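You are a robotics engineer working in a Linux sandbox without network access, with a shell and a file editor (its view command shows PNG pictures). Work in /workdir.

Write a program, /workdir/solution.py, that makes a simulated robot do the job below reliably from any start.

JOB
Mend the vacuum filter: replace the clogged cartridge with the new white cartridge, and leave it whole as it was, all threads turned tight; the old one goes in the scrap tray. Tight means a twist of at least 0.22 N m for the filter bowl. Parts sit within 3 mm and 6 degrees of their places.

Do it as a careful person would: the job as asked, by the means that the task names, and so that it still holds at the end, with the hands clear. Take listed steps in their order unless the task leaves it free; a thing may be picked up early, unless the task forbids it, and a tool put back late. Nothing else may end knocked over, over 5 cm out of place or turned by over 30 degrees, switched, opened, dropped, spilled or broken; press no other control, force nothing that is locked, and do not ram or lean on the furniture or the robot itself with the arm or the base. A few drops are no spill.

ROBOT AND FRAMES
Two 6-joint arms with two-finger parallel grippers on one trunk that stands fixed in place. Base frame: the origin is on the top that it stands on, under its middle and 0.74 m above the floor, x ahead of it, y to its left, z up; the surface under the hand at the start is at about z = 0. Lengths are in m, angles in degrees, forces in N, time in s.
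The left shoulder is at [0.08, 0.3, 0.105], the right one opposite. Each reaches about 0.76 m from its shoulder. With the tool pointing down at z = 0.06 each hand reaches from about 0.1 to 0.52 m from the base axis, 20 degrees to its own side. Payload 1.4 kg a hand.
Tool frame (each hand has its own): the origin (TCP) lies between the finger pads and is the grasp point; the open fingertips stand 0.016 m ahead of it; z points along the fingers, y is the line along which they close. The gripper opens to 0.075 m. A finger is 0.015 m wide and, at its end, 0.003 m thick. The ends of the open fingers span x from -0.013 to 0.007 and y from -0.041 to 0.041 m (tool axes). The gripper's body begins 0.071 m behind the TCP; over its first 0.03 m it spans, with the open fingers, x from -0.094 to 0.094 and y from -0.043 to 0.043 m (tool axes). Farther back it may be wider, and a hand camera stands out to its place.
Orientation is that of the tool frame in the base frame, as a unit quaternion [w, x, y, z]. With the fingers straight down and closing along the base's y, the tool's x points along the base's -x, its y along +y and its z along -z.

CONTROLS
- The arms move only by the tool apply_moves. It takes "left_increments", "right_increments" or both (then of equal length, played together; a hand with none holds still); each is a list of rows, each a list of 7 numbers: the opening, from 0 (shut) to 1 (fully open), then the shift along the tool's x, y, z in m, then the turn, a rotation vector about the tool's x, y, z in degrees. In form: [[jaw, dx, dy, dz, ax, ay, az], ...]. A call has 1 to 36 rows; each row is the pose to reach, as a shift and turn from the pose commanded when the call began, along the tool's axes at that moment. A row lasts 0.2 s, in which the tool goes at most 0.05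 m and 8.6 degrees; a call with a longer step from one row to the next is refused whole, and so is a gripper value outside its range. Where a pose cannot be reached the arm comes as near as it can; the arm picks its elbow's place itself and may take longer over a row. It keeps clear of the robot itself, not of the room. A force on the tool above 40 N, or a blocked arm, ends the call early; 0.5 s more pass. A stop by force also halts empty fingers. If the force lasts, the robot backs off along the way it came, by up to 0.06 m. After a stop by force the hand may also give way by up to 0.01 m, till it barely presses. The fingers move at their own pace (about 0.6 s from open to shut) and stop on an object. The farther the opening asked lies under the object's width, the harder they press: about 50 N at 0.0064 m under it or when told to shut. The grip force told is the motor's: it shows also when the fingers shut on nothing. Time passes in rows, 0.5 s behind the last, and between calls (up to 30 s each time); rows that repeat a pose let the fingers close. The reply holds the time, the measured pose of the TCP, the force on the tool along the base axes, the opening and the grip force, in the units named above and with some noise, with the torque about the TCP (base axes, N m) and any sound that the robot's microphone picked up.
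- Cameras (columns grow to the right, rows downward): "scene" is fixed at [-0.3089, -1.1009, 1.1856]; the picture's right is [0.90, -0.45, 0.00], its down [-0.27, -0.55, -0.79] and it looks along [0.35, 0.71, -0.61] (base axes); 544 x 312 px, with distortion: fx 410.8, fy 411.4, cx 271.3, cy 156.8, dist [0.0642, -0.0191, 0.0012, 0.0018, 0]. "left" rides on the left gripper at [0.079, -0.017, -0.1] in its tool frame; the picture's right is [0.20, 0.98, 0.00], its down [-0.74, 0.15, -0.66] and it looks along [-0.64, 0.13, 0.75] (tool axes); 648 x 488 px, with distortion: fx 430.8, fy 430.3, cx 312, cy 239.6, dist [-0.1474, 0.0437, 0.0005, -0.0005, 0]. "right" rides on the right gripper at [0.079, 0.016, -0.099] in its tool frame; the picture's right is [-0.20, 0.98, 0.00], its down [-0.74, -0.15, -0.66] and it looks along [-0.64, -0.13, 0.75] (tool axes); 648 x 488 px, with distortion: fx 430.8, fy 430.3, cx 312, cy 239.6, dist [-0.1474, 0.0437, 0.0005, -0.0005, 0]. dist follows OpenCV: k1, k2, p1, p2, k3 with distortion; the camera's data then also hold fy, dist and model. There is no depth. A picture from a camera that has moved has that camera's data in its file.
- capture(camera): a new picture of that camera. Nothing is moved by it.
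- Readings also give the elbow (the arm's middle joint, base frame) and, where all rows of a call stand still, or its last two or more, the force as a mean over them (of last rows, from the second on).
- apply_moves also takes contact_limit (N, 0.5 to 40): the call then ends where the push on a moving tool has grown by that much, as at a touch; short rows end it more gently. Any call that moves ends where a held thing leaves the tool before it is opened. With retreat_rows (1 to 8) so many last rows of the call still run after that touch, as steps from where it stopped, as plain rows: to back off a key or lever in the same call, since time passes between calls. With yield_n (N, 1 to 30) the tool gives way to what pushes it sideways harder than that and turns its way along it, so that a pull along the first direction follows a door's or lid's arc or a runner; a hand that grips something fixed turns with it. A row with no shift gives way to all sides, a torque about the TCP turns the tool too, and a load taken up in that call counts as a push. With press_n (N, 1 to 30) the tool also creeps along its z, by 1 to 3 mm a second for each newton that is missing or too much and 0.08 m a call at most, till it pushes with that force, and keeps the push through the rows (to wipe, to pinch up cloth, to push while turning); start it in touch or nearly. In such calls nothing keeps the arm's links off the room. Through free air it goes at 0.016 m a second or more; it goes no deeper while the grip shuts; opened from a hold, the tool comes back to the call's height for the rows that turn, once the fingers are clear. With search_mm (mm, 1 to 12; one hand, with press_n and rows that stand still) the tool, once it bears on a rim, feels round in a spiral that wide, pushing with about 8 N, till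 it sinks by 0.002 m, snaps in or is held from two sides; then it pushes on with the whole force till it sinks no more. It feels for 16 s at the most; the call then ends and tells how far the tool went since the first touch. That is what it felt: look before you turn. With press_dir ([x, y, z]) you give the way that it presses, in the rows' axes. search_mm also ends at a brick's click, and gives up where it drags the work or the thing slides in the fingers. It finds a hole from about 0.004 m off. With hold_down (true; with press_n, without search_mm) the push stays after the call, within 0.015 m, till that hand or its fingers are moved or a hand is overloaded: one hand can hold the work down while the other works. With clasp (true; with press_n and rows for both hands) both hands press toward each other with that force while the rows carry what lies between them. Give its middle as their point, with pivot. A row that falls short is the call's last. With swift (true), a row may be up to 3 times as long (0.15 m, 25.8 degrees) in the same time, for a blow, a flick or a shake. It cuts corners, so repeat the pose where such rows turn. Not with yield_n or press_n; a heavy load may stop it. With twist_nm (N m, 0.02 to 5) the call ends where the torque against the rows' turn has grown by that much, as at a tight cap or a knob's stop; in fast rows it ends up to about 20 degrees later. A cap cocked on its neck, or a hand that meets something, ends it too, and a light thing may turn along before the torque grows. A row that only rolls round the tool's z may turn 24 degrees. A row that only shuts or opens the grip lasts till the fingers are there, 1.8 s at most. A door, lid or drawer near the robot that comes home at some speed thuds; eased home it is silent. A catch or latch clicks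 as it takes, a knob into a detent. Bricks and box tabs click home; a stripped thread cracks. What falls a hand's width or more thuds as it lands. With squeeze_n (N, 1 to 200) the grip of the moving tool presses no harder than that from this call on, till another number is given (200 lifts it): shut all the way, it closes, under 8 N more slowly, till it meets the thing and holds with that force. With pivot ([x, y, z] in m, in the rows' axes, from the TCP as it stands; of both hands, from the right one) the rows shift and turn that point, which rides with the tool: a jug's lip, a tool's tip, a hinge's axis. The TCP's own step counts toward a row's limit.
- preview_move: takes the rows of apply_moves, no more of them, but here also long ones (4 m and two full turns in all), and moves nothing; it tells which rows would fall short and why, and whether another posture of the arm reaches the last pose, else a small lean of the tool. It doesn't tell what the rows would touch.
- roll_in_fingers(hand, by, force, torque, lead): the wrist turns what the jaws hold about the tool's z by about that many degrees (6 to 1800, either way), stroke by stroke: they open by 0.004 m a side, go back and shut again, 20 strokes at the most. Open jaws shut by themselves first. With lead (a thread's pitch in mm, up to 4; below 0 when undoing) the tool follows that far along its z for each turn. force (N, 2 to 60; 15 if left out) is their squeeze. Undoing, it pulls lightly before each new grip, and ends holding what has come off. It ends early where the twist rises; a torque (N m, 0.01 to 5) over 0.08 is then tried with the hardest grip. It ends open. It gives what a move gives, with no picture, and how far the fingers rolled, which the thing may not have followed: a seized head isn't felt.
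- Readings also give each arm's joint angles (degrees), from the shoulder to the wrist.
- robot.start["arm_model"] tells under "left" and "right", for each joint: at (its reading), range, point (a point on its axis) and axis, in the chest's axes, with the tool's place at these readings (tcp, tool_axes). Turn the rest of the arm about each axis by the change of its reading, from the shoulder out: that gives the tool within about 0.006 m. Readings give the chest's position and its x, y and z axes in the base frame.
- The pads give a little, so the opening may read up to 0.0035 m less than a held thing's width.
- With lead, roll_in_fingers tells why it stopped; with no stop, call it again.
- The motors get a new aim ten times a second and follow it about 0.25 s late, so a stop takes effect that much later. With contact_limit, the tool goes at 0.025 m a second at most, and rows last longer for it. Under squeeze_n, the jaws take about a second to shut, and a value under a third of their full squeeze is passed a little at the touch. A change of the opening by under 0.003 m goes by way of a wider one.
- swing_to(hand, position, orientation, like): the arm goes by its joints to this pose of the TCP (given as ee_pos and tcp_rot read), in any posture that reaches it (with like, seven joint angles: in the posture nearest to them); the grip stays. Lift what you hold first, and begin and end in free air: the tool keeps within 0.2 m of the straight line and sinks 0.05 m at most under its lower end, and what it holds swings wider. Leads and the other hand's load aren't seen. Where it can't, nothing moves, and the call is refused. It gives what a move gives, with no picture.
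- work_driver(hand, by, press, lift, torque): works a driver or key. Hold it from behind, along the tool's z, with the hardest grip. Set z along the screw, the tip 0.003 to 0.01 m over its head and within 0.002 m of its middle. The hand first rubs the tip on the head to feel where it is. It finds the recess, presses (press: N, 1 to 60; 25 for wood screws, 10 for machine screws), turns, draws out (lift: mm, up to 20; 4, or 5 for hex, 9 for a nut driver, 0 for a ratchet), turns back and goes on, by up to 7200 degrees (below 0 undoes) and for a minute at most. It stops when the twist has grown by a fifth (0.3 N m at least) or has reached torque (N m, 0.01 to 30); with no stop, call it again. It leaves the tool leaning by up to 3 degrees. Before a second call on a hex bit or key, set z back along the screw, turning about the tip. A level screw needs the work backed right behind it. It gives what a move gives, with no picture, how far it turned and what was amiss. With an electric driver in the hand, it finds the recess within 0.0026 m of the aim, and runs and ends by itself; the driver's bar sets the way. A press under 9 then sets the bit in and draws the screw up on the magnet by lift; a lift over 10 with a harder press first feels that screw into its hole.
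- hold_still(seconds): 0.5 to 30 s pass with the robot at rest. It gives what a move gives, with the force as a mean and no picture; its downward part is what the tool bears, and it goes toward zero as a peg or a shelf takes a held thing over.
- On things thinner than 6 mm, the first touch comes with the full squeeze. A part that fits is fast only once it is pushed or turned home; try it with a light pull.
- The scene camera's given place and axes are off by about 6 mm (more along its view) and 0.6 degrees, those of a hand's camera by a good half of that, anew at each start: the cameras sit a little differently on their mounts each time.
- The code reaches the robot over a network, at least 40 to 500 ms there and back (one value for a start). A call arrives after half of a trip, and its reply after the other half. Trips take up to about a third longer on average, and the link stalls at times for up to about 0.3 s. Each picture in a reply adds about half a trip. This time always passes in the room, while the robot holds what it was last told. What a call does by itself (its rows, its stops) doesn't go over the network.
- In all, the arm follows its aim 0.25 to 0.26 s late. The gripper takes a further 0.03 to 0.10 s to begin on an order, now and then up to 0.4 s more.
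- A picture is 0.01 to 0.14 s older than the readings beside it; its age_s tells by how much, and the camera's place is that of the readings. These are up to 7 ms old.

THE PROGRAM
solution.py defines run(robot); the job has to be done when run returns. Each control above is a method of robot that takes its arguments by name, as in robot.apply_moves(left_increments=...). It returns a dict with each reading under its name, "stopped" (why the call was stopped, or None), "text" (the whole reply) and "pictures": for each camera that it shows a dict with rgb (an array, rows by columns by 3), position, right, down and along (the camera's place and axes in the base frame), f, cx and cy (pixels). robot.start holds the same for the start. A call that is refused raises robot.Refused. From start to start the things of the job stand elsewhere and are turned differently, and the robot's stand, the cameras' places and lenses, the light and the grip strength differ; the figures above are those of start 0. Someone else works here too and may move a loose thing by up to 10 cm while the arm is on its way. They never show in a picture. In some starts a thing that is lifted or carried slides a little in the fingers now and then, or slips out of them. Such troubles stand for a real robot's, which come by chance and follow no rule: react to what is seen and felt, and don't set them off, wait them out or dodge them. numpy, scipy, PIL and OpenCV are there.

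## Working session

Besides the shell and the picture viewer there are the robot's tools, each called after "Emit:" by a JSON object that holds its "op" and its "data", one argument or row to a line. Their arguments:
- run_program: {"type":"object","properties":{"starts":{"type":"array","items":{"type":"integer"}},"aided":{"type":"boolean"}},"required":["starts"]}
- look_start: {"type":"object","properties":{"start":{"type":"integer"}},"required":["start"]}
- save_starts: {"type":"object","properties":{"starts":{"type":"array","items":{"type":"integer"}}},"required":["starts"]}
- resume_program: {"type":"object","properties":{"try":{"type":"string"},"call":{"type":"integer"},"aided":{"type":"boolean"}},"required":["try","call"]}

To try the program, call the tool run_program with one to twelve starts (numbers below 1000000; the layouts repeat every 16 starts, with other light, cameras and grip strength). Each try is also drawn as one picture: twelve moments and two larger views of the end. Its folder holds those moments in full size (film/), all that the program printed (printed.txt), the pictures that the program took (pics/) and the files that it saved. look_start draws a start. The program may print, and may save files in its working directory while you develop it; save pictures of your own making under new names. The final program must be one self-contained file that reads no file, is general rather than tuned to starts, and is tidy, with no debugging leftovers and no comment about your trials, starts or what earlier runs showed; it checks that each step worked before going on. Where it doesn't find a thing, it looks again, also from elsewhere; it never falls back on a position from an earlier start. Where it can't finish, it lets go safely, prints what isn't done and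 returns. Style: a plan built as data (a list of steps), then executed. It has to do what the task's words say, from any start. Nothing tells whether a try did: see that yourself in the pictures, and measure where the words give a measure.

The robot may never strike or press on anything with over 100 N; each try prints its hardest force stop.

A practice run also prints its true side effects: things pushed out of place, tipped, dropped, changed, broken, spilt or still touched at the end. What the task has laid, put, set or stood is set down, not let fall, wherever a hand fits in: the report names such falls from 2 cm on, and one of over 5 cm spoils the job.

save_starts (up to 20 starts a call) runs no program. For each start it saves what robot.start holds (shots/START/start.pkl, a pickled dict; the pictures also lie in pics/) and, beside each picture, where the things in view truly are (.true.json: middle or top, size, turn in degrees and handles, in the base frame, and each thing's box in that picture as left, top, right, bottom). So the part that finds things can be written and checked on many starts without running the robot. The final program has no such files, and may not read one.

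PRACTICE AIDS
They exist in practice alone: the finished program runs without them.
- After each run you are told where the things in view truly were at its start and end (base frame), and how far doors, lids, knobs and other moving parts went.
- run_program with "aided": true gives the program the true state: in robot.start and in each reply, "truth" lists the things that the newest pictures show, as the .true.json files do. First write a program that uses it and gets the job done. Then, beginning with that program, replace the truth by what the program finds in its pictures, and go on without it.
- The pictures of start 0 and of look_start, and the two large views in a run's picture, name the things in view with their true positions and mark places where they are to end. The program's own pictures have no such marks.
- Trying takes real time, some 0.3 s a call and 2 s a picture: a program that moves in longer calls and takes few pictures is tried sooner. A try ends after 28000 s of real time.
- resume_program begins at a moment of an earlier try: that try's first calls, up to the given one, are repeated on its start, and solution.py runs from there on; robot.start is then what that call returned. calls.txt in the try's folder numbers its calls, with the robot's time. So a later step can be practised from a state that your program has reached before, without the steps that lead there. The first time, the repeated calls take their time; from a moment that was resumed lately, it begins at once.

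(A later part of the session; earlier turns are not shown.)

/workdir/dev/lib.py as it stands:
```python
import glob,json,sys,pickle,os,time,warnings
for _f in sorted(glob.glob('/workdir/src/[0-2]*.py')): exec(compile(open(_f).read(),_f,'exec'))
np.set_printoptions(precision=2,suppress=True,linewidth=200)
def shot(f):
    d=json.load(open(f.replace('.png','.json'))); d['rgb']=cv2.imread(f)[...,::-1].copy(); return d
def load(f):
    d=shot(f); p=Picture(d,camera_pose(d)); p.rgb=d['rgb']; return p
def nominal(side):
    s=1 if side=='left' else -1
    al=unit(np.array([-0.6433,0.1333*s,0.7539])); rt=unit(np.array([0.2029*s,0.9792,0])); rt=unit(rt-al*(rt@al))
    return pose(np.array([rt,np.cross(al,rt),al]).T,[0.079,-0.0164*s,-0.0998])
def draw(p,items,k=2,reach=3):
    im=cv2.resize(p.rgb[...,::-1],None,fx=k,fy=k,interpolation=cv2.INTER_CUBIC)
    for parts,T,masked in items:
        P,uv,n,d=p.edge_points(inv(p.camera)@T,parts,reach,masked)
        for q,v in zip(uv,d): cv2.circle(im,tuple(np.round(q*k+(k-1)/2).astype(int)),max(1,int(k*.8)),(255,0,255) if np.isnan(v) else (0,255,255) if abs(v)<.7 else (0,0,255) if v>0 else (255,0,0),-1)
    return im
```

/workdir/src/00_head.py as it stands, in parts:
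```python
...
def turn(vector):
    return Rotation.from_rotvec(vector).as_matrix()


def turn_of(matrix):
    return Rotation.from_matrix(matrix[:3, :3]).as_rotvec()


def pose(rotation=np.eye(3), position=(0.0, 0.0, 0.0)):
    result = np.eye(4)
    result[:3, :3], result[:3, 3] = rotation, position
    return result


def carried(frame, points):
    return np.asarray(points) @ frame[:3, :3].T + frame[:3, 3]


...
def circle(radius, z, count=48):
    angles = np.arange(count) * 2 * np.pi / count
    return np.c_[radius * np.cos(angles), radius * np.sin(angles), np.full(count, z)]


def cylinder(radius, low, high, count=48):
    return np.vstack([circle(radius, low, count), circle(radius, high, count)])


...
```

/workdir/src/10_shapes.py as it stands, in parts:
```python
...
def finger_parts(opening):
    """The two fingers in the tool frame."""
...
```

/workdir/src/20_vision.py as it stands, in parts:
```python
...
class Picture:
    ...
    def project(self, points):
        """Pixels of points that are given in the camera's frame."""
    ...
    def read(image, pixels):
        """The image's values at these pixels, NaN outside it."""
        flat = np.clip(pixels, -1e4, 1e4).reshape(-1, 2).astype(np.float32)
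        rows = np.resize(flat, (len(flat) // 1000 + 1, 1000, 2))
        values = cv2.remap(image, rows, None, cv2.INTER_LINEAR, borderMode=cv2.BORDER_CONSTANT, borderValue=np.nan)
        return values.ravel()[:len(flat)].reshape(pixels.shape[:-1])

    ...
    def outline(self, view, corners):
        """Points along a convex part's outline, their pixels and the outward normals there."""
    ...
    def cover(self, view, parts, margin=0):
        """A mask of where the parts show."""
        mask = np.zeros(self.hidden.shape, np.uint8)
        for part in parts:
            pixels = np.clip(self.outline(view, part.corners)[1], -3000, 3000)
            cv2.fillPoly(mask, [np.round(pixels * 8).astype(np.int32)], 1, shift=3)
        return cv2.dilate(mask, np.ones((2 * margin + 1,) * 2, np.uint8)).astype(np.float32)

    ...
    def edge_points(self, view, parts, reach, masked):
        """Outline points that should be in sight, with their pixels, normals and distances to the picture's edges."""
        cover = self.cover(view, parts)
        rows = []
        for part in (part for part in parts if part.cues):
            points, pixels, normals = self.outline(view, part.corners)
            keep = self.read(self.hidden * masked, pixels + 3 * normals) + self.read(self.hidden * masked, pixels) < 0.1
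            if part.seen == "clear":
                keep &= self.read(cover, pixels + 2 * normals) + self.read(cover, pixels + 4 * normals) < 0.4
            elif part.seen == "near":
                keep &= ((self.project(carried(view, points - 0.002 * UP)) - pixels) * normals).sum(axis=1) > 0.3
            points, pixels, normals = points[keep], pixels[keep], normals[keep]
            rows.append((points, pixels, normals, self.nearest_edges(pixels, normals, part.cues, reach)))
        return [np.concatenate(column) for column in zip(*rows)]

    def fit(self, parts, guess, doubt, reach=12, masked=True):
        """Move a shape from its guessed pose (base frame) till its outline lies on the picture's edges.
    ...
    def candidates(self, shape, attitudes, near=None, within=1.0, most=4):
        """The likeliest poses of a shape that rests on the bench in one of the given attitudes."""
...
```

View /tmp/m.png

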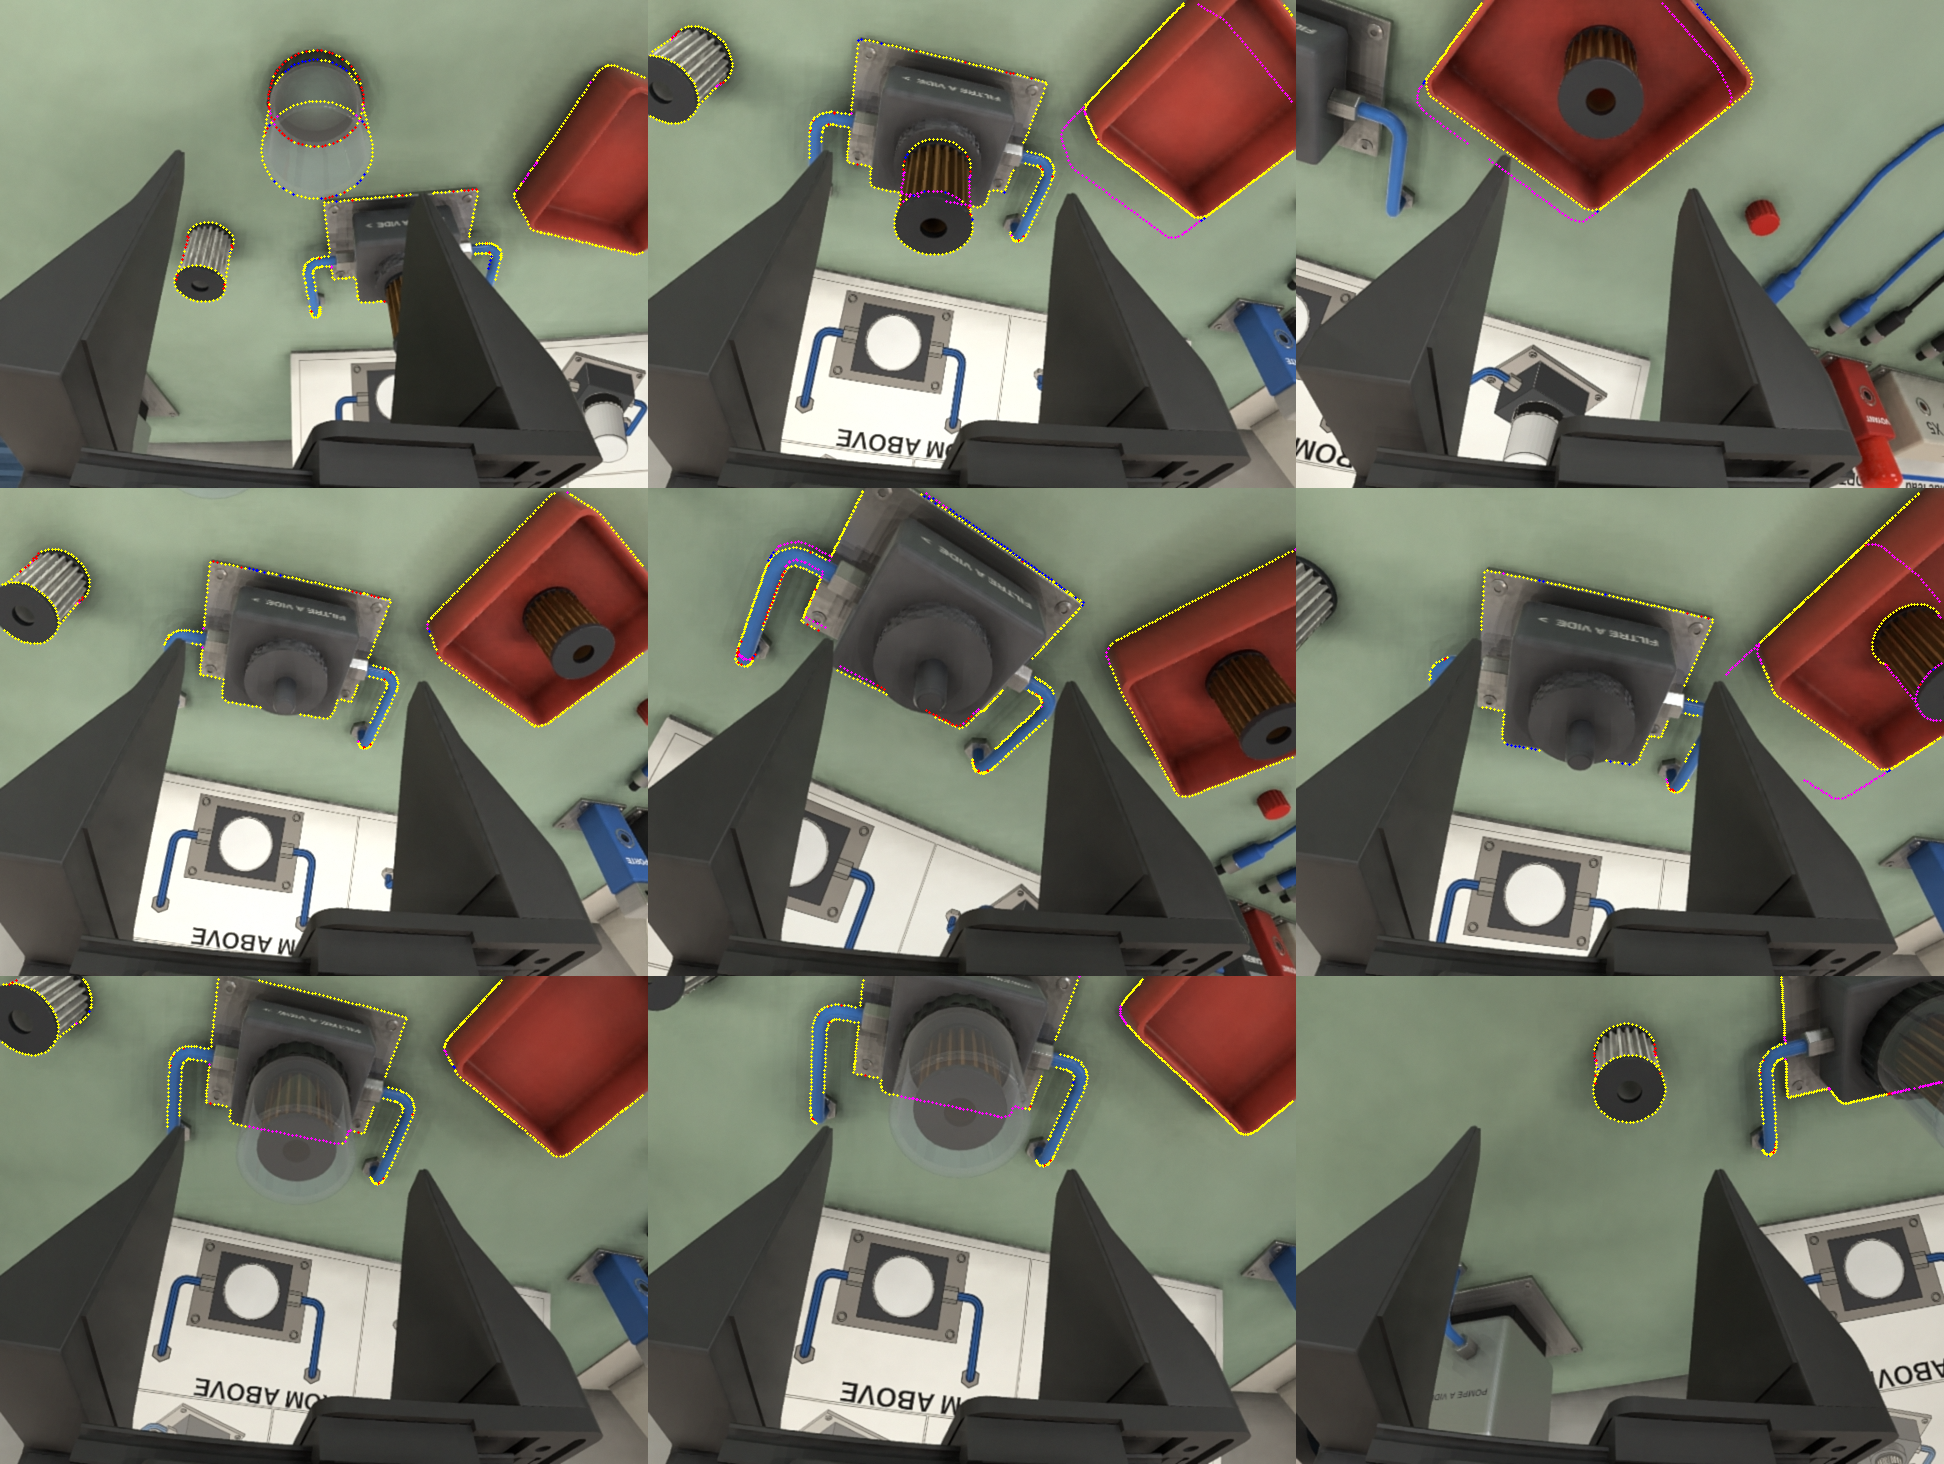

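```bash
cd /workdir; python - <<'E'
import cv2,numpy as np
def c(f,x,y,w,k):
    im=cv2.imread(f)[y:y+w,x:x+w]; im=np.clip((im.astype(float)-15)*1.45,0,255).astype(np.uint8); return cv2.resize(im,(k,k),interpolation=cv2.INTER_CUBIC)
d='runs/007_start3/pics/'
a=np.hstack([c(d+'127_left.png',225,35,180,640),c(d+'125_left.png',170,0,300,640),c(d+'123_left.png',150,40,330,640)])
b=np.hstack([c(d+'116_left.png',150,40,330,640),c(d+'111_left.png',150,40,330,640),c(d+'149_left.png',150,40,330,640)])
cv2.imwrite('/tmp/m.png',np.vstack([a,b]))
E
```

```text
(no output)
```

View /tmp/m.png

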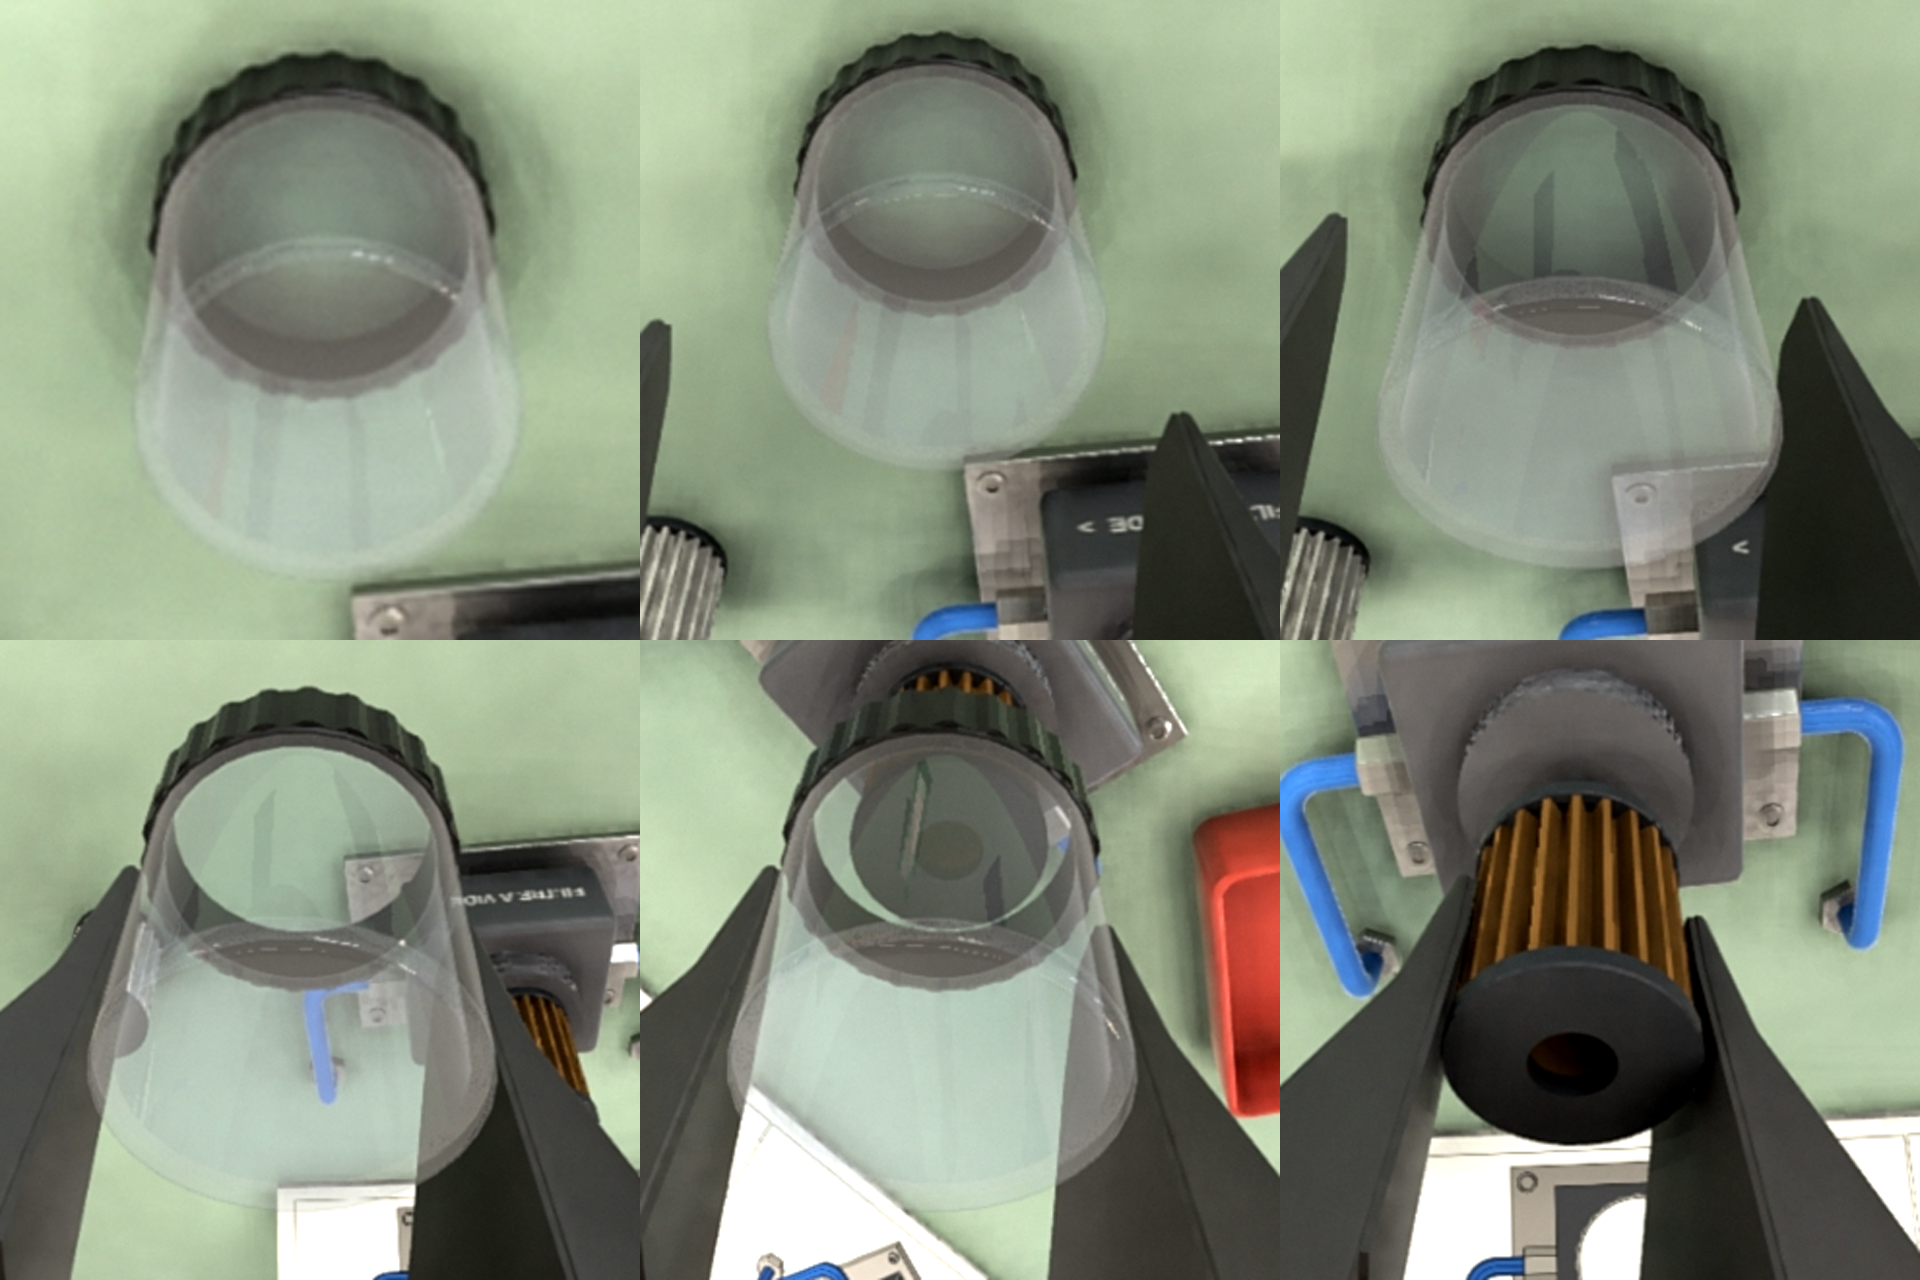

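```bash
cd /workdir; python - <<'E'
s=open('src/20_vision.py').read()
s=s.replace('''            elif part.seen == "near":
                keep &= ((self.project(carried(view, points - 0.002 * UP)) - pixels) * normals).sum(axis=1) > 0.3
''','''            elif part.seen != "all":
                lower = ((self.project(carried(view, points - 0.002 * UP)) - pixels) * normals).sum(axis=1)
                keep &= lower > 1.5 if part.seen == "near" else lower < -1.5
''')
open('src/20_vision.py','w').write(s)
E
cat > dev/shapefit.py <<'E'
from scipy.spatial import cKDTree
def shapefit(make,x,obs,prior=0.05,its=8):
    """obs: list of [picture, pose guess, doubt, masked]"""
    x=np.array(x,float); cur=[o[1] for o in obs]
    for it in range(its):
        Hs=np.eye(len(x))*prior; g=np.zeros(len(x)); shares=[]
        for k,(p,G,doubt,masked) in enumerate(obs):
            parts=make(x); m=p.fit(parts,G,doubt,14,masked); cur[k]=m.pose; shares.append(m.share); view=inv(p.camera)@m.pose
            rows=[]
            for i,part in enumerate(parts):
                if not part.cues: continue
                only=[q if j==i else q._replace(cues=()) for j,q in enumerate(parts)]
                P,uv,n,d=p.edge_points(view,only,5 if it<4 else 3,masked); ok=np.isfinite(d); P,uv,n,d=P[ok],uv[ok],n[ok],d[ok]
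                if not len(d): continue
                def off(x):
                    u=p.outline(view,make(x)[i].corners)[1]; u=np.vstack([u+(np.roll(u,1,0)-u)*t for t in np.linspace(0,1,6)]); return ((u[cKDTree(u).query(uv)[1]]-uv)*n).sum(1)
                Jx=np.column_stack([(off(x+.25*e)-off(x-.25*e))/.5 for e in np.eye(len(x))])
                Jp=np.column_stack([((p.project(carried(view@pose(turn(e[3:]),e[:3]),P))-uv)*n).sum(1)/1e-5 for e in np.eye(6)*1e-5])
                rows.append((Jx,Jp,d))
            Jx,Jp,d=[np.concatenate(c) for c in zip(*rows)]
            w=1/(1+(d/1.0)**2); pri=np.diag(1/np.square(doubt))*2.25; A=inv(Jp.T*w@Jp+pri); D=inv(G)@m.pose; c=np.r_[D[:3,3],turn_of(D)]
            Hs+=Jx.T*w@Jx-(Jx.T*w@Jp)@A@(Jp.T*w@Jx); g+=Jx.T*w@d-(Jx.T*w@Jp)@A@(Jp.T*w@d-pri@c)
        x=x+np.linalg.solve(Hs,g)
    print(x,np.round(shares,2))
    return x,cur
E
cat > dev/t2.py <<'E'
exec(open('dev/lib.py').read()); exec(open('dev/shapefit.py').read())
p=load('runs/007_start3/pics/165_left.png'); cam=p.camera; p.camera=nominal('left')
m=p.fit(finger_parts(0.075),np.eye(4),[.004]*3+[0.6*DEG]*3,25); mount=inv(m.pose)@nominal('left')
def prep(n,w=0.075):
    p=load('runs/007_start3/pics/%03d_left.png'%n); p.tool=p.camera@inv(nominal('left')); p.camera=p.tool@mount; p.hidden=p.cover(inv(mount),finger_parts(w),3); p.hidden[412:]=1
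    return p
def make(x):
    r0,h1,ri,rg,hr=x/1000; R=0.0265; H=0.068
    return [Part(cylinder(R,r0,h1),DARK,'all'),Part(circle(ri,h1),(('light',-0.06),),'near'),Part(circle(ri,r0),(('light',-0.06),),'far'),
       Part(np.vstack([circle(rg,h1),circle(rg,H-hr)]+[circle(rg-hr+hr*np.cos(a),H-hr+hr*np.sin(a)) for a in (0.5,1,1.57)]),(('green',0.1),('light',-0.04)))]
obs=[]
for n in (127,):
    p=prep(n); h=p.fit(HEAD.parts,p.candidates(HEAD,[pose()])[0],[.01]*3+[4*DEG]*3,16); print(h.share)
    p.camera=pose(position=[.32,.2,0])@inv(h.pose)@p.camera
    obs.append([p,pose(position=[.198,.148,0]),[.003,.003,.0005,.3*DEG,.3*DEG,1e-3],True])
for n in (125,123):
    p=prep(n); c=p.candidates(BOWL,[pose()])[0]; obs.append([p,c@pose(turn([-.5*DEG,2.8*DEG,0])),[.01,.01,.01,.7*DEG,.7*DEG,1e-3],True])
for n in (121,118,116,114,111):
    p=prep(n,.051); obs.append([p,p.tool@pose(DOWN,[0,0,.045]),[.005,.002,.005,3*DEG,3*DEG,1e-3],False])
x,cur=shapefit(make,[0.5,14,22,25,2],obs)
for o,T in zip(obs,cur):
    D=inv(o[0].tool@pose(DOWN))@T; print(T[:3,3]*1000,turn_of(T)/DEG,'| in hand',D[:3,3]*1000,turn_of(D)/DEG)
ims=[draw(o[0],[(make(x),T,o[3])],2)[40:740,300:1000] for o,T in zip(obs,cur)]
cv2.imwrite('/tmp/m.png',np.vstack([np.hstack([ims[i] for i in r]) for r in ((0,2),(5,7))]))
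E
python dev/t2.py
```

```text
0.9746192893401016
[ 4.96 18.01 22.72 25.3   0.59] [0.5  0.8  0.8  0.79 0.96 0.87 0.75 0.73]
[197.49 147.32   0.41] [ 0.09  0.08 -0.  ] | in hand [  28.36    5.79 -148.47] [-0.06 -0.19 19.96]
[191.63 153.22   6.53] [ 0.18  2.82 -0.02] | in hand [-11.49  -0.51 -86.08] [-0.34  2.91 20.26]
[193.61 152.92   4.61] [ 0.25  3.05 -0.02] | in hand [ -7.25  -0.8  -40.64] [-0.28  3.18 20.15]
[193.52 152.81   4.72] [  0.79   2.66 -20.19] | in hand [ -6.89  -0.33 -40.39] [ 0.28  2.9  -0.  ]
[194.06 154.67  21.01] [  0.72   2.67 -20.02] | in hand [ -6.91  -0.39 -40.34] [ 0.21  2.92 -0.  ]
[191.41 148.5  125.42] [  0.29   2.84 -20.15] | in hand [ -6.93  -0.43 -40.33] [ 0.18  2.94 -0.  ]
[316.43 196.4  124.11] [-0.29  2.95 39.57] | in hand [ -6.95  -0.41 -40.29] [ 0.24  2.87 -0.  ]
[316.47 196.63  94.69] [-0.22  3.01 39.62] | in hand [ -6.9   -0.43 -40.27] [ 0.23  2.85 -0.  ]
```

View /tmp/m.png

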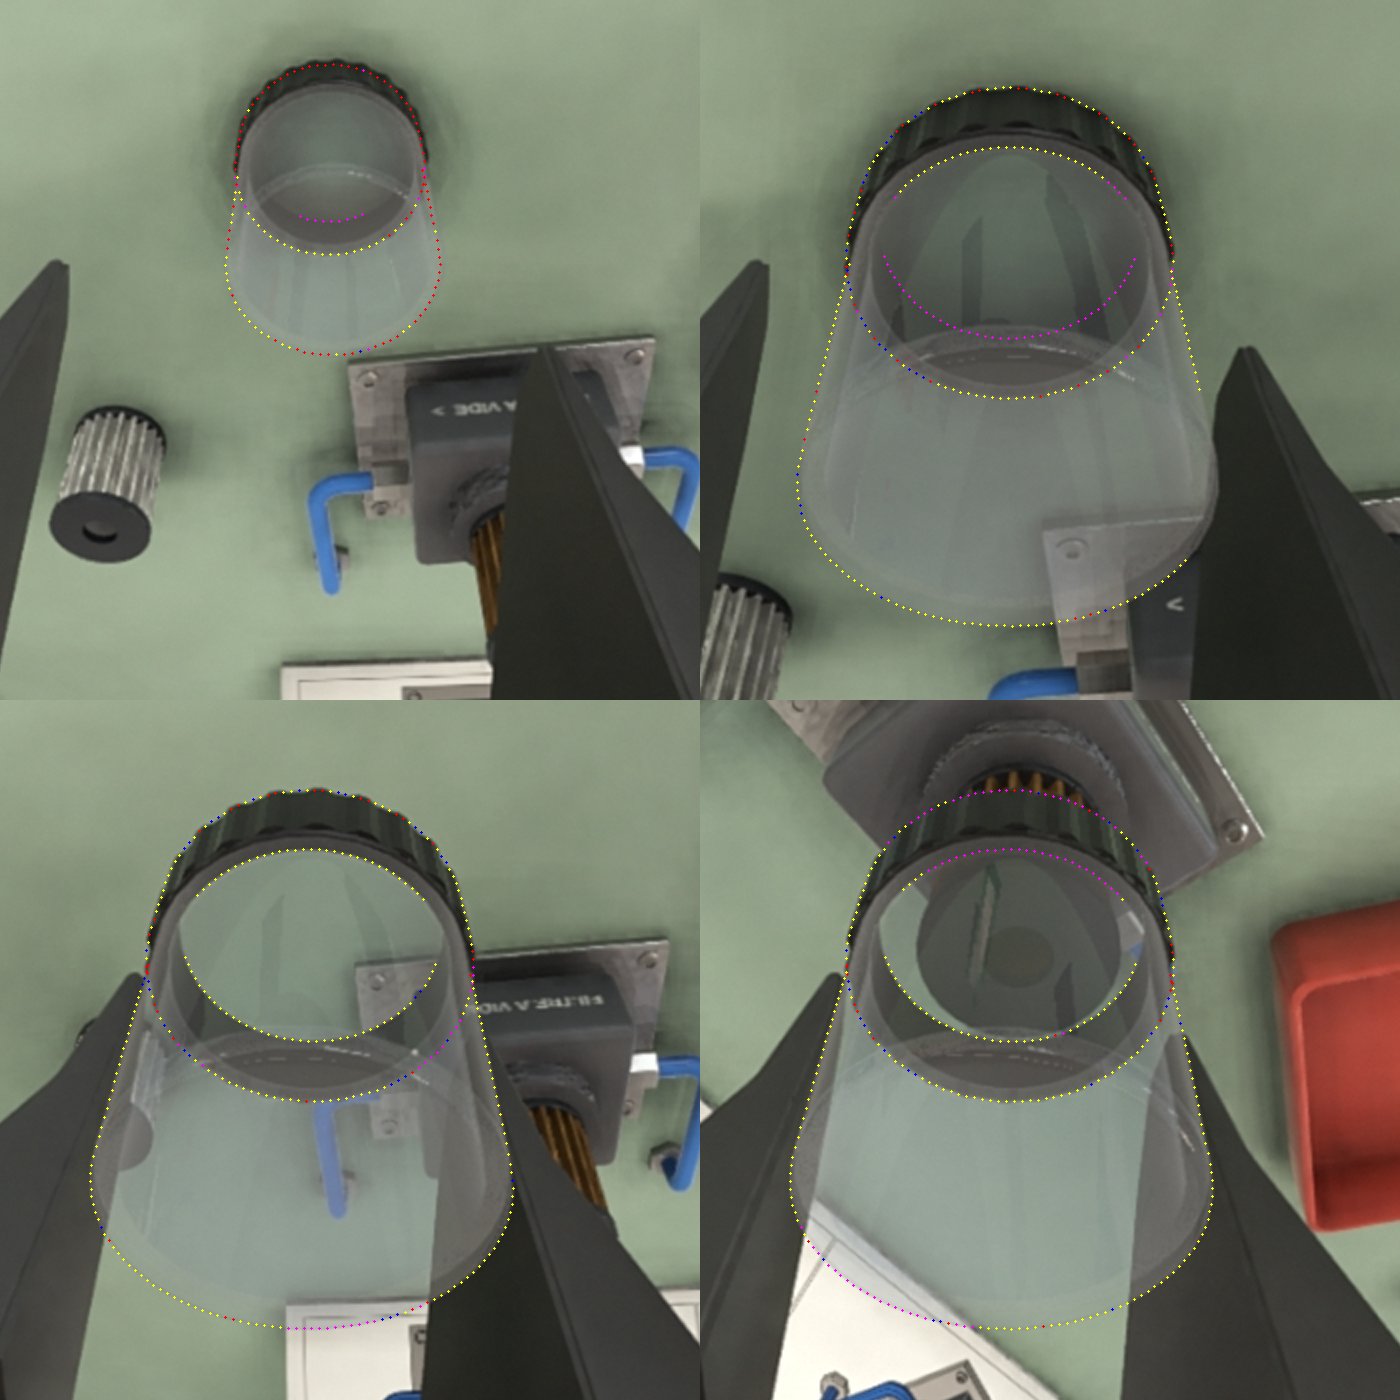

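```bash
cd /workdir; sed -i 's|r0,h1,ri,rg,hr=x/1000; R=0.0265; H=0.068|H,h1,ri,rg,R=x/1000; r0=0.0003; hr=0.001|; s|\[0.5,14,22,25,2\]|[63,13,22.7,25.3,26.5]|' dev/t2.py; python dev/t2.py; grep -n "T \[" runs/007_start3/printed.txt | head -12
```

```text
0.9746192893401016
[66.38 13.68 23.65 26.42 27.77] [0.87 0.81 0.82 0.8  0.97 0.87 0.75 0.72]
[199.15 147.62  -0.09] [ 0.06 -0.07 -0.  ] | in hand [  29.82    6.63 -148.96] [-0.07 -0.34 19.96]
[194.87 152.76   3.21] [ 0.18  2.78 -0.02] | in hand [ -8.3    0.17 -89.4 ] [-0.33  2.87 20.26]
[197.08 152.34   3.25] [ 0.23  2.94 -0.02] | in hand [ -3.8   -0.14 -42.01] [-0.28  3.07 20.16]
[196.95 152.12   3.41] [  0.72   2.54 -20.2 ] | in hand [ -3.43   0.21 -41.71] [ 0.24  2.77 -0.  ]
[197.51 154.04  19.68] [  0.71   2.55 -20.02] | in hand [ -3.46   0.2  -41.67] [ 0.22  2.8  -0.  ]
[194.84 147.87 124.1 ] [  0.29   2.75 -20.15] | in hand [ -3.49   0.17 -41.65] [ 0.19  2.86 -0.  ]
[318.69 199.04 122.82] [-0.26  2.88 39.57] | in hand [ -3.53   0.17 -41.6 ] [0.24 2.8  0.  ]
[318.74 199.3   93.36] [-0.17  2.92 39.62] | in hand [ -3.45   0.16 -41.61] [ 0.25  2.75 -0.  ]
1:up t 160.3 p [0.3209 0.201  0.1156] z [-0.005  0.007 -1.   ] yaw 39.6 F [-1.7, 0.7, -1.8] T [0.04, -0.01, -0.08] w 0.0512 27.4 q [13.7, 7.2, 0.0, 99.1, 74.1, 90.4, 53.3] stop None
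2:   T [('white c', [0.308, 0.053, 0.024], -168.0, 0), ('filter ', [0.321, 0.2, 0.106], -87.0, 1), ('clogged', [0.32, 0.2, 0.076], -90.0, 0)]
3:up t 162.5 p [0.3213 0.2019 0.1353] z [-0.005  0.009 -1.   ] yaw 39.7 F [0.5, 0.4, -1.0] T [0.01, -0.02, -0.06] w 0.0512 26.9 q [13.6, 7.2, 0.0, 94.6, 78.7, 90.4, 53.3] stop None
4:   T [('white c', [0.308, 0.053, 0.024], -168.0, 0), ('filter ', [0.321, 0.2, 0.126], -87.0, 1), ('clogged', [0.32, 0.2, 0.076], -90.0, 0)]
5:up t 165.1 p [0.3214 0.202  0.1644] z [-0.005  0.007 -1.   ] yaw 39.7 F [-2.8, 0.0, -3.5] T [0.02, -0.04, 0.02] w 0.0512 27.2 q [13.6, 7.7, 0.0, 87.3, 85.3, 90.4, 53.2] stop None
6:   T [('white c', [0.308, 0.053, 0.024], -168.0, 0), ('filter ', [0.321, 0.2, 0.155], -87.0, 1), ('clogged', [0.32, 0.2, 0.076], -90.0, 0)]
7: t 168.4 p [0.1982 0.1476 0.1658] z [ 0.001 -0.008 -1.   ] yaw -20.0 F [-1.0, 0.2, -1.6] T [0.06, 0.03, 0.06] w 0.0512 26.8 q [42.8, -5.5, 0.0, 100.4, 84.7, 89.7, 22.8] stop None
8:   T [('white c', [0.308, 0.053, 0.024], -168.0, 0), ('filter ', [0.195, 0.141, 0.155], -147.0, 1), ('clogged', [0.32, 0.2, 0.076], -90.0, 0)]
9: t 171.4 p [0.2007 0.1537 0.0615] z [ 0.004  0.001 -1.   ] yaw -19.9 F [1.2, -1.5, 0.3] T [0.0, 0.04, -0.03] w 0.0512 27.1 q [41.6, -4.5, 0.0, 123.5, 60.9, 90.2, 21.7] stop None
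10:   T [('white c', [0.308, 0.053, 0.024], -168.0, 0), ('filter ', [0.198, 0.148, 0.05], -147.0, 1), ('clogged', [0.32, 0.2, 0.076], -90.0, 0)]
11:set t 174.1 p [0.1998 0.1519 0.0453] z [ 0.004  0.001 -1.   ] yaw -20.1 F [0.3, 0.3, 1.2] T [0.0, -0.01, 0.0] w 0.0512 27.4 q [42.1, -3.3, 0.0, 126.2, 57.0, 90.1, 22.0] stop stopped in row 7 (left hand): the force on the tool changed by as much as was asked; the commanded pose now lies on the row's line, as far along as the tool got
13:   T [('white c', [0.308, 0.053, 0.024], -168.0, 0), ('filter ', [0.198, 0.147, 0.034], -147.0, 1), ('clogged', [0.32, 0.2, 0.076], -90.0, 0)]
```

```bash
cd /workdir; cat > dev/t3.py <<'E'
exec(open('dev/lib.py').read()); exec(open('dev/shapefit.py').read())
p=load('runs/007_start3/pics/165_left.png'); cam=p.camera; p.camera=nominal('left')
m=p.fit(finger_parts(0.075),np.eye(4),[.004]*3+[0.6*DEG]*3,25); mount=inv(m.pose)@nominal('left')
def prep(r,n,w=0.075):
    p=load('runs/%03d_start3/pics/%03d_left.png'%(r,n)); p.tool=p.camera@inv(nominal('left')); p.camera=p.tool@mount; p.hidden=p.cover(inv(mount),finger_parts(w),3); p.hidden[412:]=1
    return p
def make(x):
    R,t,rp,b=x/1000; H=0.048
    return [Part(cylinder(R,0.0003,t),DARK),Part(cylinder(R,H-t,H),DARK,'all'),Part(cylinder(rp,t,H-t),ON_BENCH)]
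obs=[]
for r,n in ((7,127),(7,165),(3,34),(3,37)):
    p=prep(r,n); h=p.fit(HEAD.parts,pose(position=[.312,.2,0]),[.01]*3+[4*DEG]*3,25); print(h.share,h.count)
    ok=h.share>.8 and r==7
    if ok: p.camera=pose(position=[.32,.2,0])@inv(h.pose)@p.camera
    obs.append([p,pose(position=[.308,.053,0]),[.003,.003,.001,.4*DEG,.4*DEG,1e-3],True] if ok else [p,p.candidates(WHITE,[pose()])[0],[.01,.01,.01,3*DEG,3*DEG,1e-3],True])
for n in (149,152,154):
    p=prep(7,n,.0345); obs.append([p,p.tool@pose(DOWN,[0,0,.032]),[.005,.002,.005,3*DEG,3*DEG,1e-3],False])
x,cur=shapefit(make,[18,3,17,6],obs)
for o,T in zip(obs,cur):
    D=inv(o[0].tool@pose(DOWN))@T; print(T[:3,3]*1000,turn_of(T)/DEG,'| in hand',D[:3,3]*1000,turn_of(D)/DEG)
ims=[draw(o[0],[(make(x),T,o[3])],2)[100:700,380:880] for o,T in zip(obs,cur)]
cv2.imwrite('/tmp/m.png',np.hstack([ims[i] for i in (3,4,5)]))
E
python dev/t3.py
```

```text
0.9744897959183674 191
0.9694323144104804 222
0.8553459119496856 136
0.9386503067484663 153
[17.96  2.84 17.43  6.  ] [0.96 0.98 0.95 0.92 0.4  0.42 0.45]
[308.26  53.7   -0.68] [-0.03 -0.1  -0.  ] | in hand [ 164.44  -44.41 -148.76] [-0.15 -0.38 19.96]
[308.32  53.28  -0.78] [-0.14 -0.11  0.  ] | in hand [  59.25 -144.16 -149.8 ] [-0.23 -0.38  0.32]
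[304.76  60.83   0.92] [ 0.34  2.6  -0.  ] | in hand [  10.49   16.34 -149.61] [-0.42  2.33 30.17]
[307.06  60.16   2.13] [0.2  2.46 0.  ] | in hand [ -5.01   5.39 -88.86] [-0.4   2.6  30.02]
[321.82 201.98  74.97] [  0.65   0.   -20.28] | in hand [  1.36   0.63 -32.26] [ 0.91  0.05 -0.  ]
[322.03 201.34  96.23] [  0.75   0.74 -20.34] | in hand [  0.71   0.62 -32.02] [0.86 0.8  0.  ]
[258.83 349.78 102.26] [ 0.65 -1.28 10.07] | in hand [ -1.07  -0.08 -29.81] [ 0.11 -1.    0.  ]
```

View /tmp/m.png

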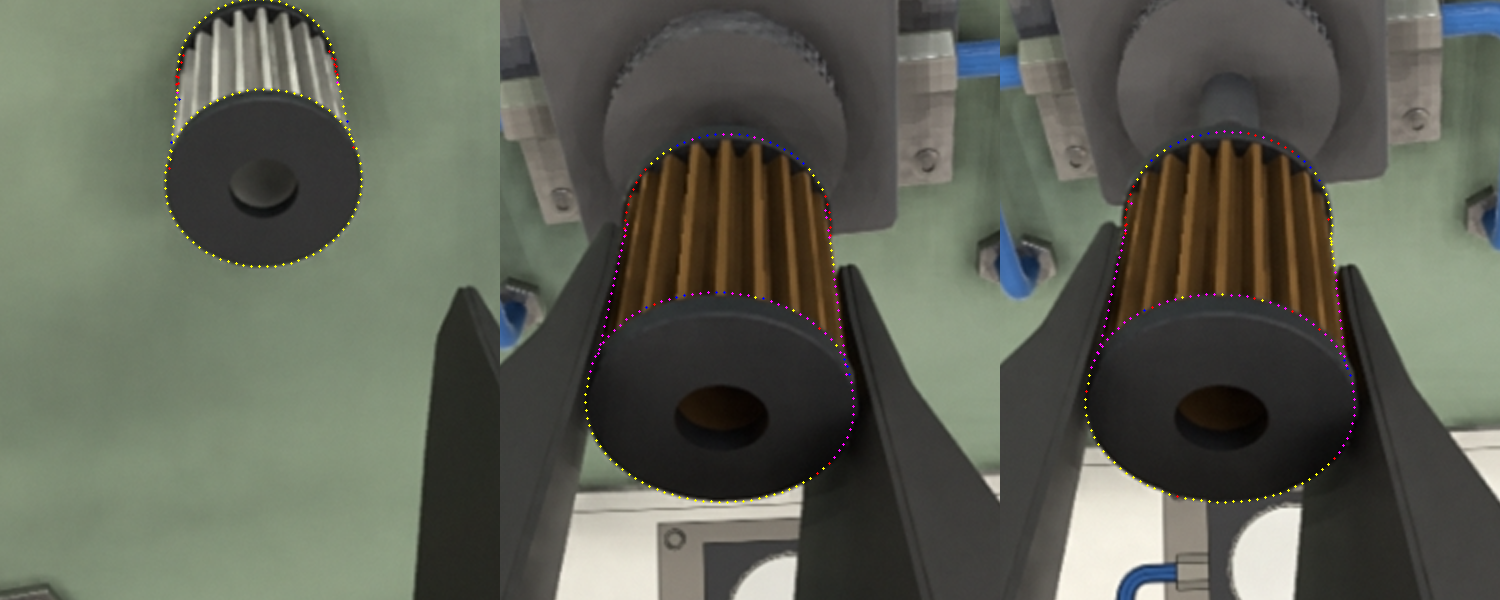

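```bash
cd /workdir; python - <<'E'
import pickle,numpy as np
d=pickle.load(open('shots/0/start.pkl','rb'))
print([k for k in d]); print(d['chest position'],d['chest axes'])
for s in ('left','right'): print({k:np.round(v,3).tolist() if k!='note' and not isinstance(v,str) else v for k,v in d['arm_model'][s].items()})
print(d['pictures']['left'].keys())
E
grep -n "T \[.*-0\.[2-9]\]\|T \[.*, 0\.[2-9]" runs/00[456]*/printed.txt | cut -c1-230 | head -8
```

```text
['stopped', 'text', 'time', 'left_ee_pos', 'left_tcp_rot', 'left_wrist_force', 'left_torque', 'left_grip_width', 'left_grasp_force', 'left_joint angles', 'left_elbow', 'right_ee_pos', 'right_tcp_rot', 'right_wrist_force', 'right_torque', 'right_grip_width', 'right_grasp_force', 'right_joint angles', 'right_elbow', 'chest position', 'chest axes', 'pictures', 'arm_model']
[0.0, -0.0, 0.1049] [[1.0, 0.0, 0.0], [0.0, 1.0, 0.0], [0.0, 0.0, 1.0]]
runs/004_start3/printed.txt:3:grip t 12.2 p [0.3176 0.2033 0.0845] z [ 0.003  0.016 -1.   ] yaw -20.0 F [-4.5, 2.7, 0.1] T [0.03, -0.14, 0.08] w 0.0525 16.6 q [21.0, 11.1, 0.0, 101.7, 67.3, 90.9, 0.9] stop None
runs/004_start3/printed.txt:4:grip t 14.3 p [0.3174 0.2029 0.0846] z [ 0.009  0.015 -1.   ] yaw -20.3 F [3.5, 0.8, 1.7] T [-0.15, 0.21, 0.0] w 0.052 54.3 q [21.1, 10.8, 0.0, 102.0, 67.1, 91.0, 0.9] stop None
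runs/004_start3/printed.txt:7:   T [('white cartridge', [0.308, 0.053, 0.024], -168.0, 0), ('filter bowl', [0.32, 0.2, 0.076], 127.0, 0), ('clogged cartridge', [0.32, 0.2, 0.076], -90.0, 0)]
runs/004_start3/printed.txt:10:   T [('white cartridge', [0.308, 0.053, 0.024], -168.0, 0), ('filter bowl', [0.32, 0.2, 0.076], 128.0, 0), ('clogged cartridge', [0.32, 0.2, 0.076], -90.0, 0)]
runs/004_start3/printed.txt:13:   T [('white cartridge', [0.308, 0.053, 0.024], -168.0, 0), ('filter bowl', [0.32, 0.2, 0.076], 126.0, 0), ('clogged cartridge', [0.32, 0.2, 0.076], -90.0, 0)]
runs/005_start3/printed.txt:6:   T [('white c', [0.308, 0.053, 0.024], -168.0, 0), ('filter ', [0.32, 0.2, 0.075], 30.0, 0), ('clogged', [0.32, 0.2, 0.076], -90.0, 0)]
runs/005_start3/printed.txt:7:pull t 17.0 p [0.32   0.2031 0.0858] z [ 0.006  0.019 -1.   ] yaw 39.4 F [2.2, -3.5, -13.6] T [0.3, 0.43, -0.16] w 0.0522 26.5 q [13.8, 7.1, 0.0, 105.8, 67.0, 91.1, 53.2] stop None
runs/005_start3/printed.txt:13:turn t 32.6 p [0.3197 0.2026 0.0857] z [ 0.006  0.002 -1.   ] yaw 40.0 F [4.6, -4.3, 1.7] T [0.66, 0.35, -0.08] w 0.0517 26.7 q [13.3, 6.9, 0.0, 106.2, 66.7, 90.2, 53.3] stop NoneTraceback (most recent call last):
  File "<stdin>", line 4, in <module>
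    return _wrapfunc(a, 'round', decimals=decimals, out=out)
    return _wrapit(obj, method, *args, **kwds)
    result = getattr(arr, method)(*args, **kwds)
numpy._core._exceptions._UFuncOutputCastingError: Cannot cast ufunc 'multiply' output from dtype('float64') to dtype('bool') with casting rule 'same_kind'
```

```bash
cd /workdir; python - <<'E'
import pickle,numpy as np
d=pickle.load(open('shots/0/start.pkl','rb'))
for s in ('left','right'): print(d['arm_model'][s])
print(d['pictures']['left'].keys())
E
grep -v "^   T" runs/005_start3/printed.txt | head -12 | cut -c1-210
```

```text
{'at': [0.23, 24.94, 0.0, 72.46, 82.75, 89.84, 0.38], 'range': [[-148.0, 173.0], [-88.0, 118.0], [0.0, 0.0], [2.0, 175.0], [-88.0, 88.0], [2.0, 178.0], [-118.0, 118.0]], 'point': [[0.06, 0.3, -0.0409], [0.08, 0.2999, 0.0], [0.08, 0.2999, 0.0], [0.1913, 0.2994, 0.2394], [0.442, 0.2984, 0.2674], [0.4813, 0.2983, 0.1933], [0.4417, 0.2983, 0.1581]], 'axis': [[0.0, 0.0, -1.0], [0.0041, 1.0, 0.0], [0.0, 0.0, 0.0], [0.0041, 1.0, 0.0], [0.0041, 1.0, 0.0], [1.0, -0.0041, -0.0026], [0.0026, 0.0028, 1.0]], 'slides': [False, False, False, False, False, False, False], 'tcp': [0.3974, 0.2979, 0.0272], 'tool_axes': [[-1.0, -0.0025, 0.0026], [-0.0025, 1.0, -0.0028], [-0.0026, -0.0028, -1.0]]}
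{'at': [0.24, 24.9, 0.0, 72.79, 82.25, 89.81, 0.2], 'range': [[-148.0, 173.0], [-88.0, 118.0], [0.0, 0.0], [2.0, 175.0], [-88.0, 88.0], [2.0, 178.0], [-118.0, 118.0]], 'point': [[0.06, -0.3, -0.0409], [0.08, -0.2999, 0.0], [0.08, -0.2999, 0.0], [0.1911, -0.2994, 0.2395], [0.442, -0.2984, 0.2662], [0.4816, -0.2982, 0.1922], [0.4421, -0.2983, 0.1569]], 'axis': [[0.0, 0.0, 1.0], [-0.0042, 1.0, 0.0], [0.0, 0.0, 0.0], [-0.0042, 1.0, 0.0], [-0.0042, 1.0, 0.0], [-1.0, -0.0042, -0.0011], [0.0011, 0.0034, -1.0]], 'slides': [False, False, False, False, False, False, False], 'tcp': [0.3982, -0.2979, 0.0258], 'tool_axes': [[-1.0, -0.0008, -0.0011], [-0.0008, 1.0, 0.0034], [0.0011, 0.0034, -1.0]]}
dict_keys(['position', 'right', 'down', 'along', 'f', 'cx', 'cy', 'fy', 'dist', 'model', 'age_s', 'rgb'])
 t 4.6 p [0.3182 0.2036 0.1492] z [ 0.003  0.003 -1.   ] yaw -80.0 F [3.1, -1.9, 1.8] T [0.01, 0.03, 0.02] w 0.0752 0.0 q [27.8, 6.2, 0.0, 92.6, 81.1, 90.1, -52.2] stop None
pre t 7.1 p [0.3194 0.2012 0.0851] z [-0.     0.003 -1.   ] yaw -80.0 F [3.1, 0.3, 0.9] T [0.04, 0.0, -0.02] w 0.0679 0.1 q [28.1, 7.4, 0.0, 105.8, 66.8, 90.1, -52.0] stop None
grip t 8.7 p [0.3215 0.2014 0.0847] z [ 0.006 -0.002 -1.   ] yaw -80.3 F [-2.9, 0.6, -0.1] T [0.0, -0.14, -0.02] w 0.0526 26.6 q [27.9, 7.3, 0.0, 106.0, 66.3, 90.0, -52.5] stop None
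turn t 11.8 p [0.3215 0.2024 0.0854] z [ 0.017  0.005 -1.   ] yaw -20.9 F [1.2, 0.1, 5.1] T [0.08, 0.03, -0.08] w 0.0525 27.1 q [20.8, 11.0, 0.0, 101.4, 66.7, 90.6, -0.1] stop None
turn t 14.8 p [0.3202 0.2025 0.0843] z [ 0.009  0.016 -1.   ] yaw 39.2 F [3.8, -0.8, 2.6] T [-0.1, -0.18, -0.03] w 0.0524 27.8 q [13.9, 7.0, 0.0, 106.2, 66.4, 91.0, 53.0] stop None
pull t 17.0 p [0.32   0.2031 0.0858] z [ 0.006  0.019 -1.   ] yaw 39.4 F [2.2, -3.5, -13.6] T [0.3, 0.43, -0.16] w 0.0522 26.5 q [13.8, 7.1, 0.0, 105.8, 67.0, 91.1, 53.2] stop None
dz 0.0015000000000000013
open t 19.3 p [0.3195 0.2014 0.0853] z [ 0.001  0.009 -1.   ] yaw 39.6 F [-1.3, -0.4, -0.2] T [0.08, -0.04, -0.01] w 0.0673 0.0 q [13.8, 7.2, 0.0, 106.0, 66.9, 90.5, 53.4] stop None
pre t 24.8 p [0.3185 0.2011 0.0857] z [-0.003 -0.    -1.   ] yaw -80.0 F [-3.5, 1.9, -0.9] T [-0.01, -0.05, -0.04] w 0.0673 0.0 q [28.0, 7.2, 0.0, 105.9, 67.0, 89.9, -52.0] stop None
grip t 26.5 p [0.3211 0.201  0.0858] z [ 0.01  -0.001 -1.   ] yaw -80.2 F [-0.5, 2.0, -0.4] T [-0.08, 0.01, 0.05] w 0.0527 27.4 q [28.1, 7.2, 0.0, 105.9, 66.5, 90.3, -52.1] stop None
turn t 29.5 p [0.3215 0.2029 0.0868] z [ 0.01   0.008 -1.   ] yaw -20.9 F [-1.2, -0.8, 1.7] T [0.18, -0.16, -0.08] w 0.0522 26.6 q [20.8, 11.3, 0.0, 100.8, 67.5, 90.6, -0.1] stop None
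turn t 32.6 p [0.3197 0.2026 0.0857] z [ 0.006  0.002 -1.   ] yaw 40.0 F [4.6, -4.3, 1.7] T [0.66, 0.35, -0.08] w 0.0517 26.7 q [13.3, 6.9, 0.0, 106.2, 66.7, 90.2, 53.3] stop None
```

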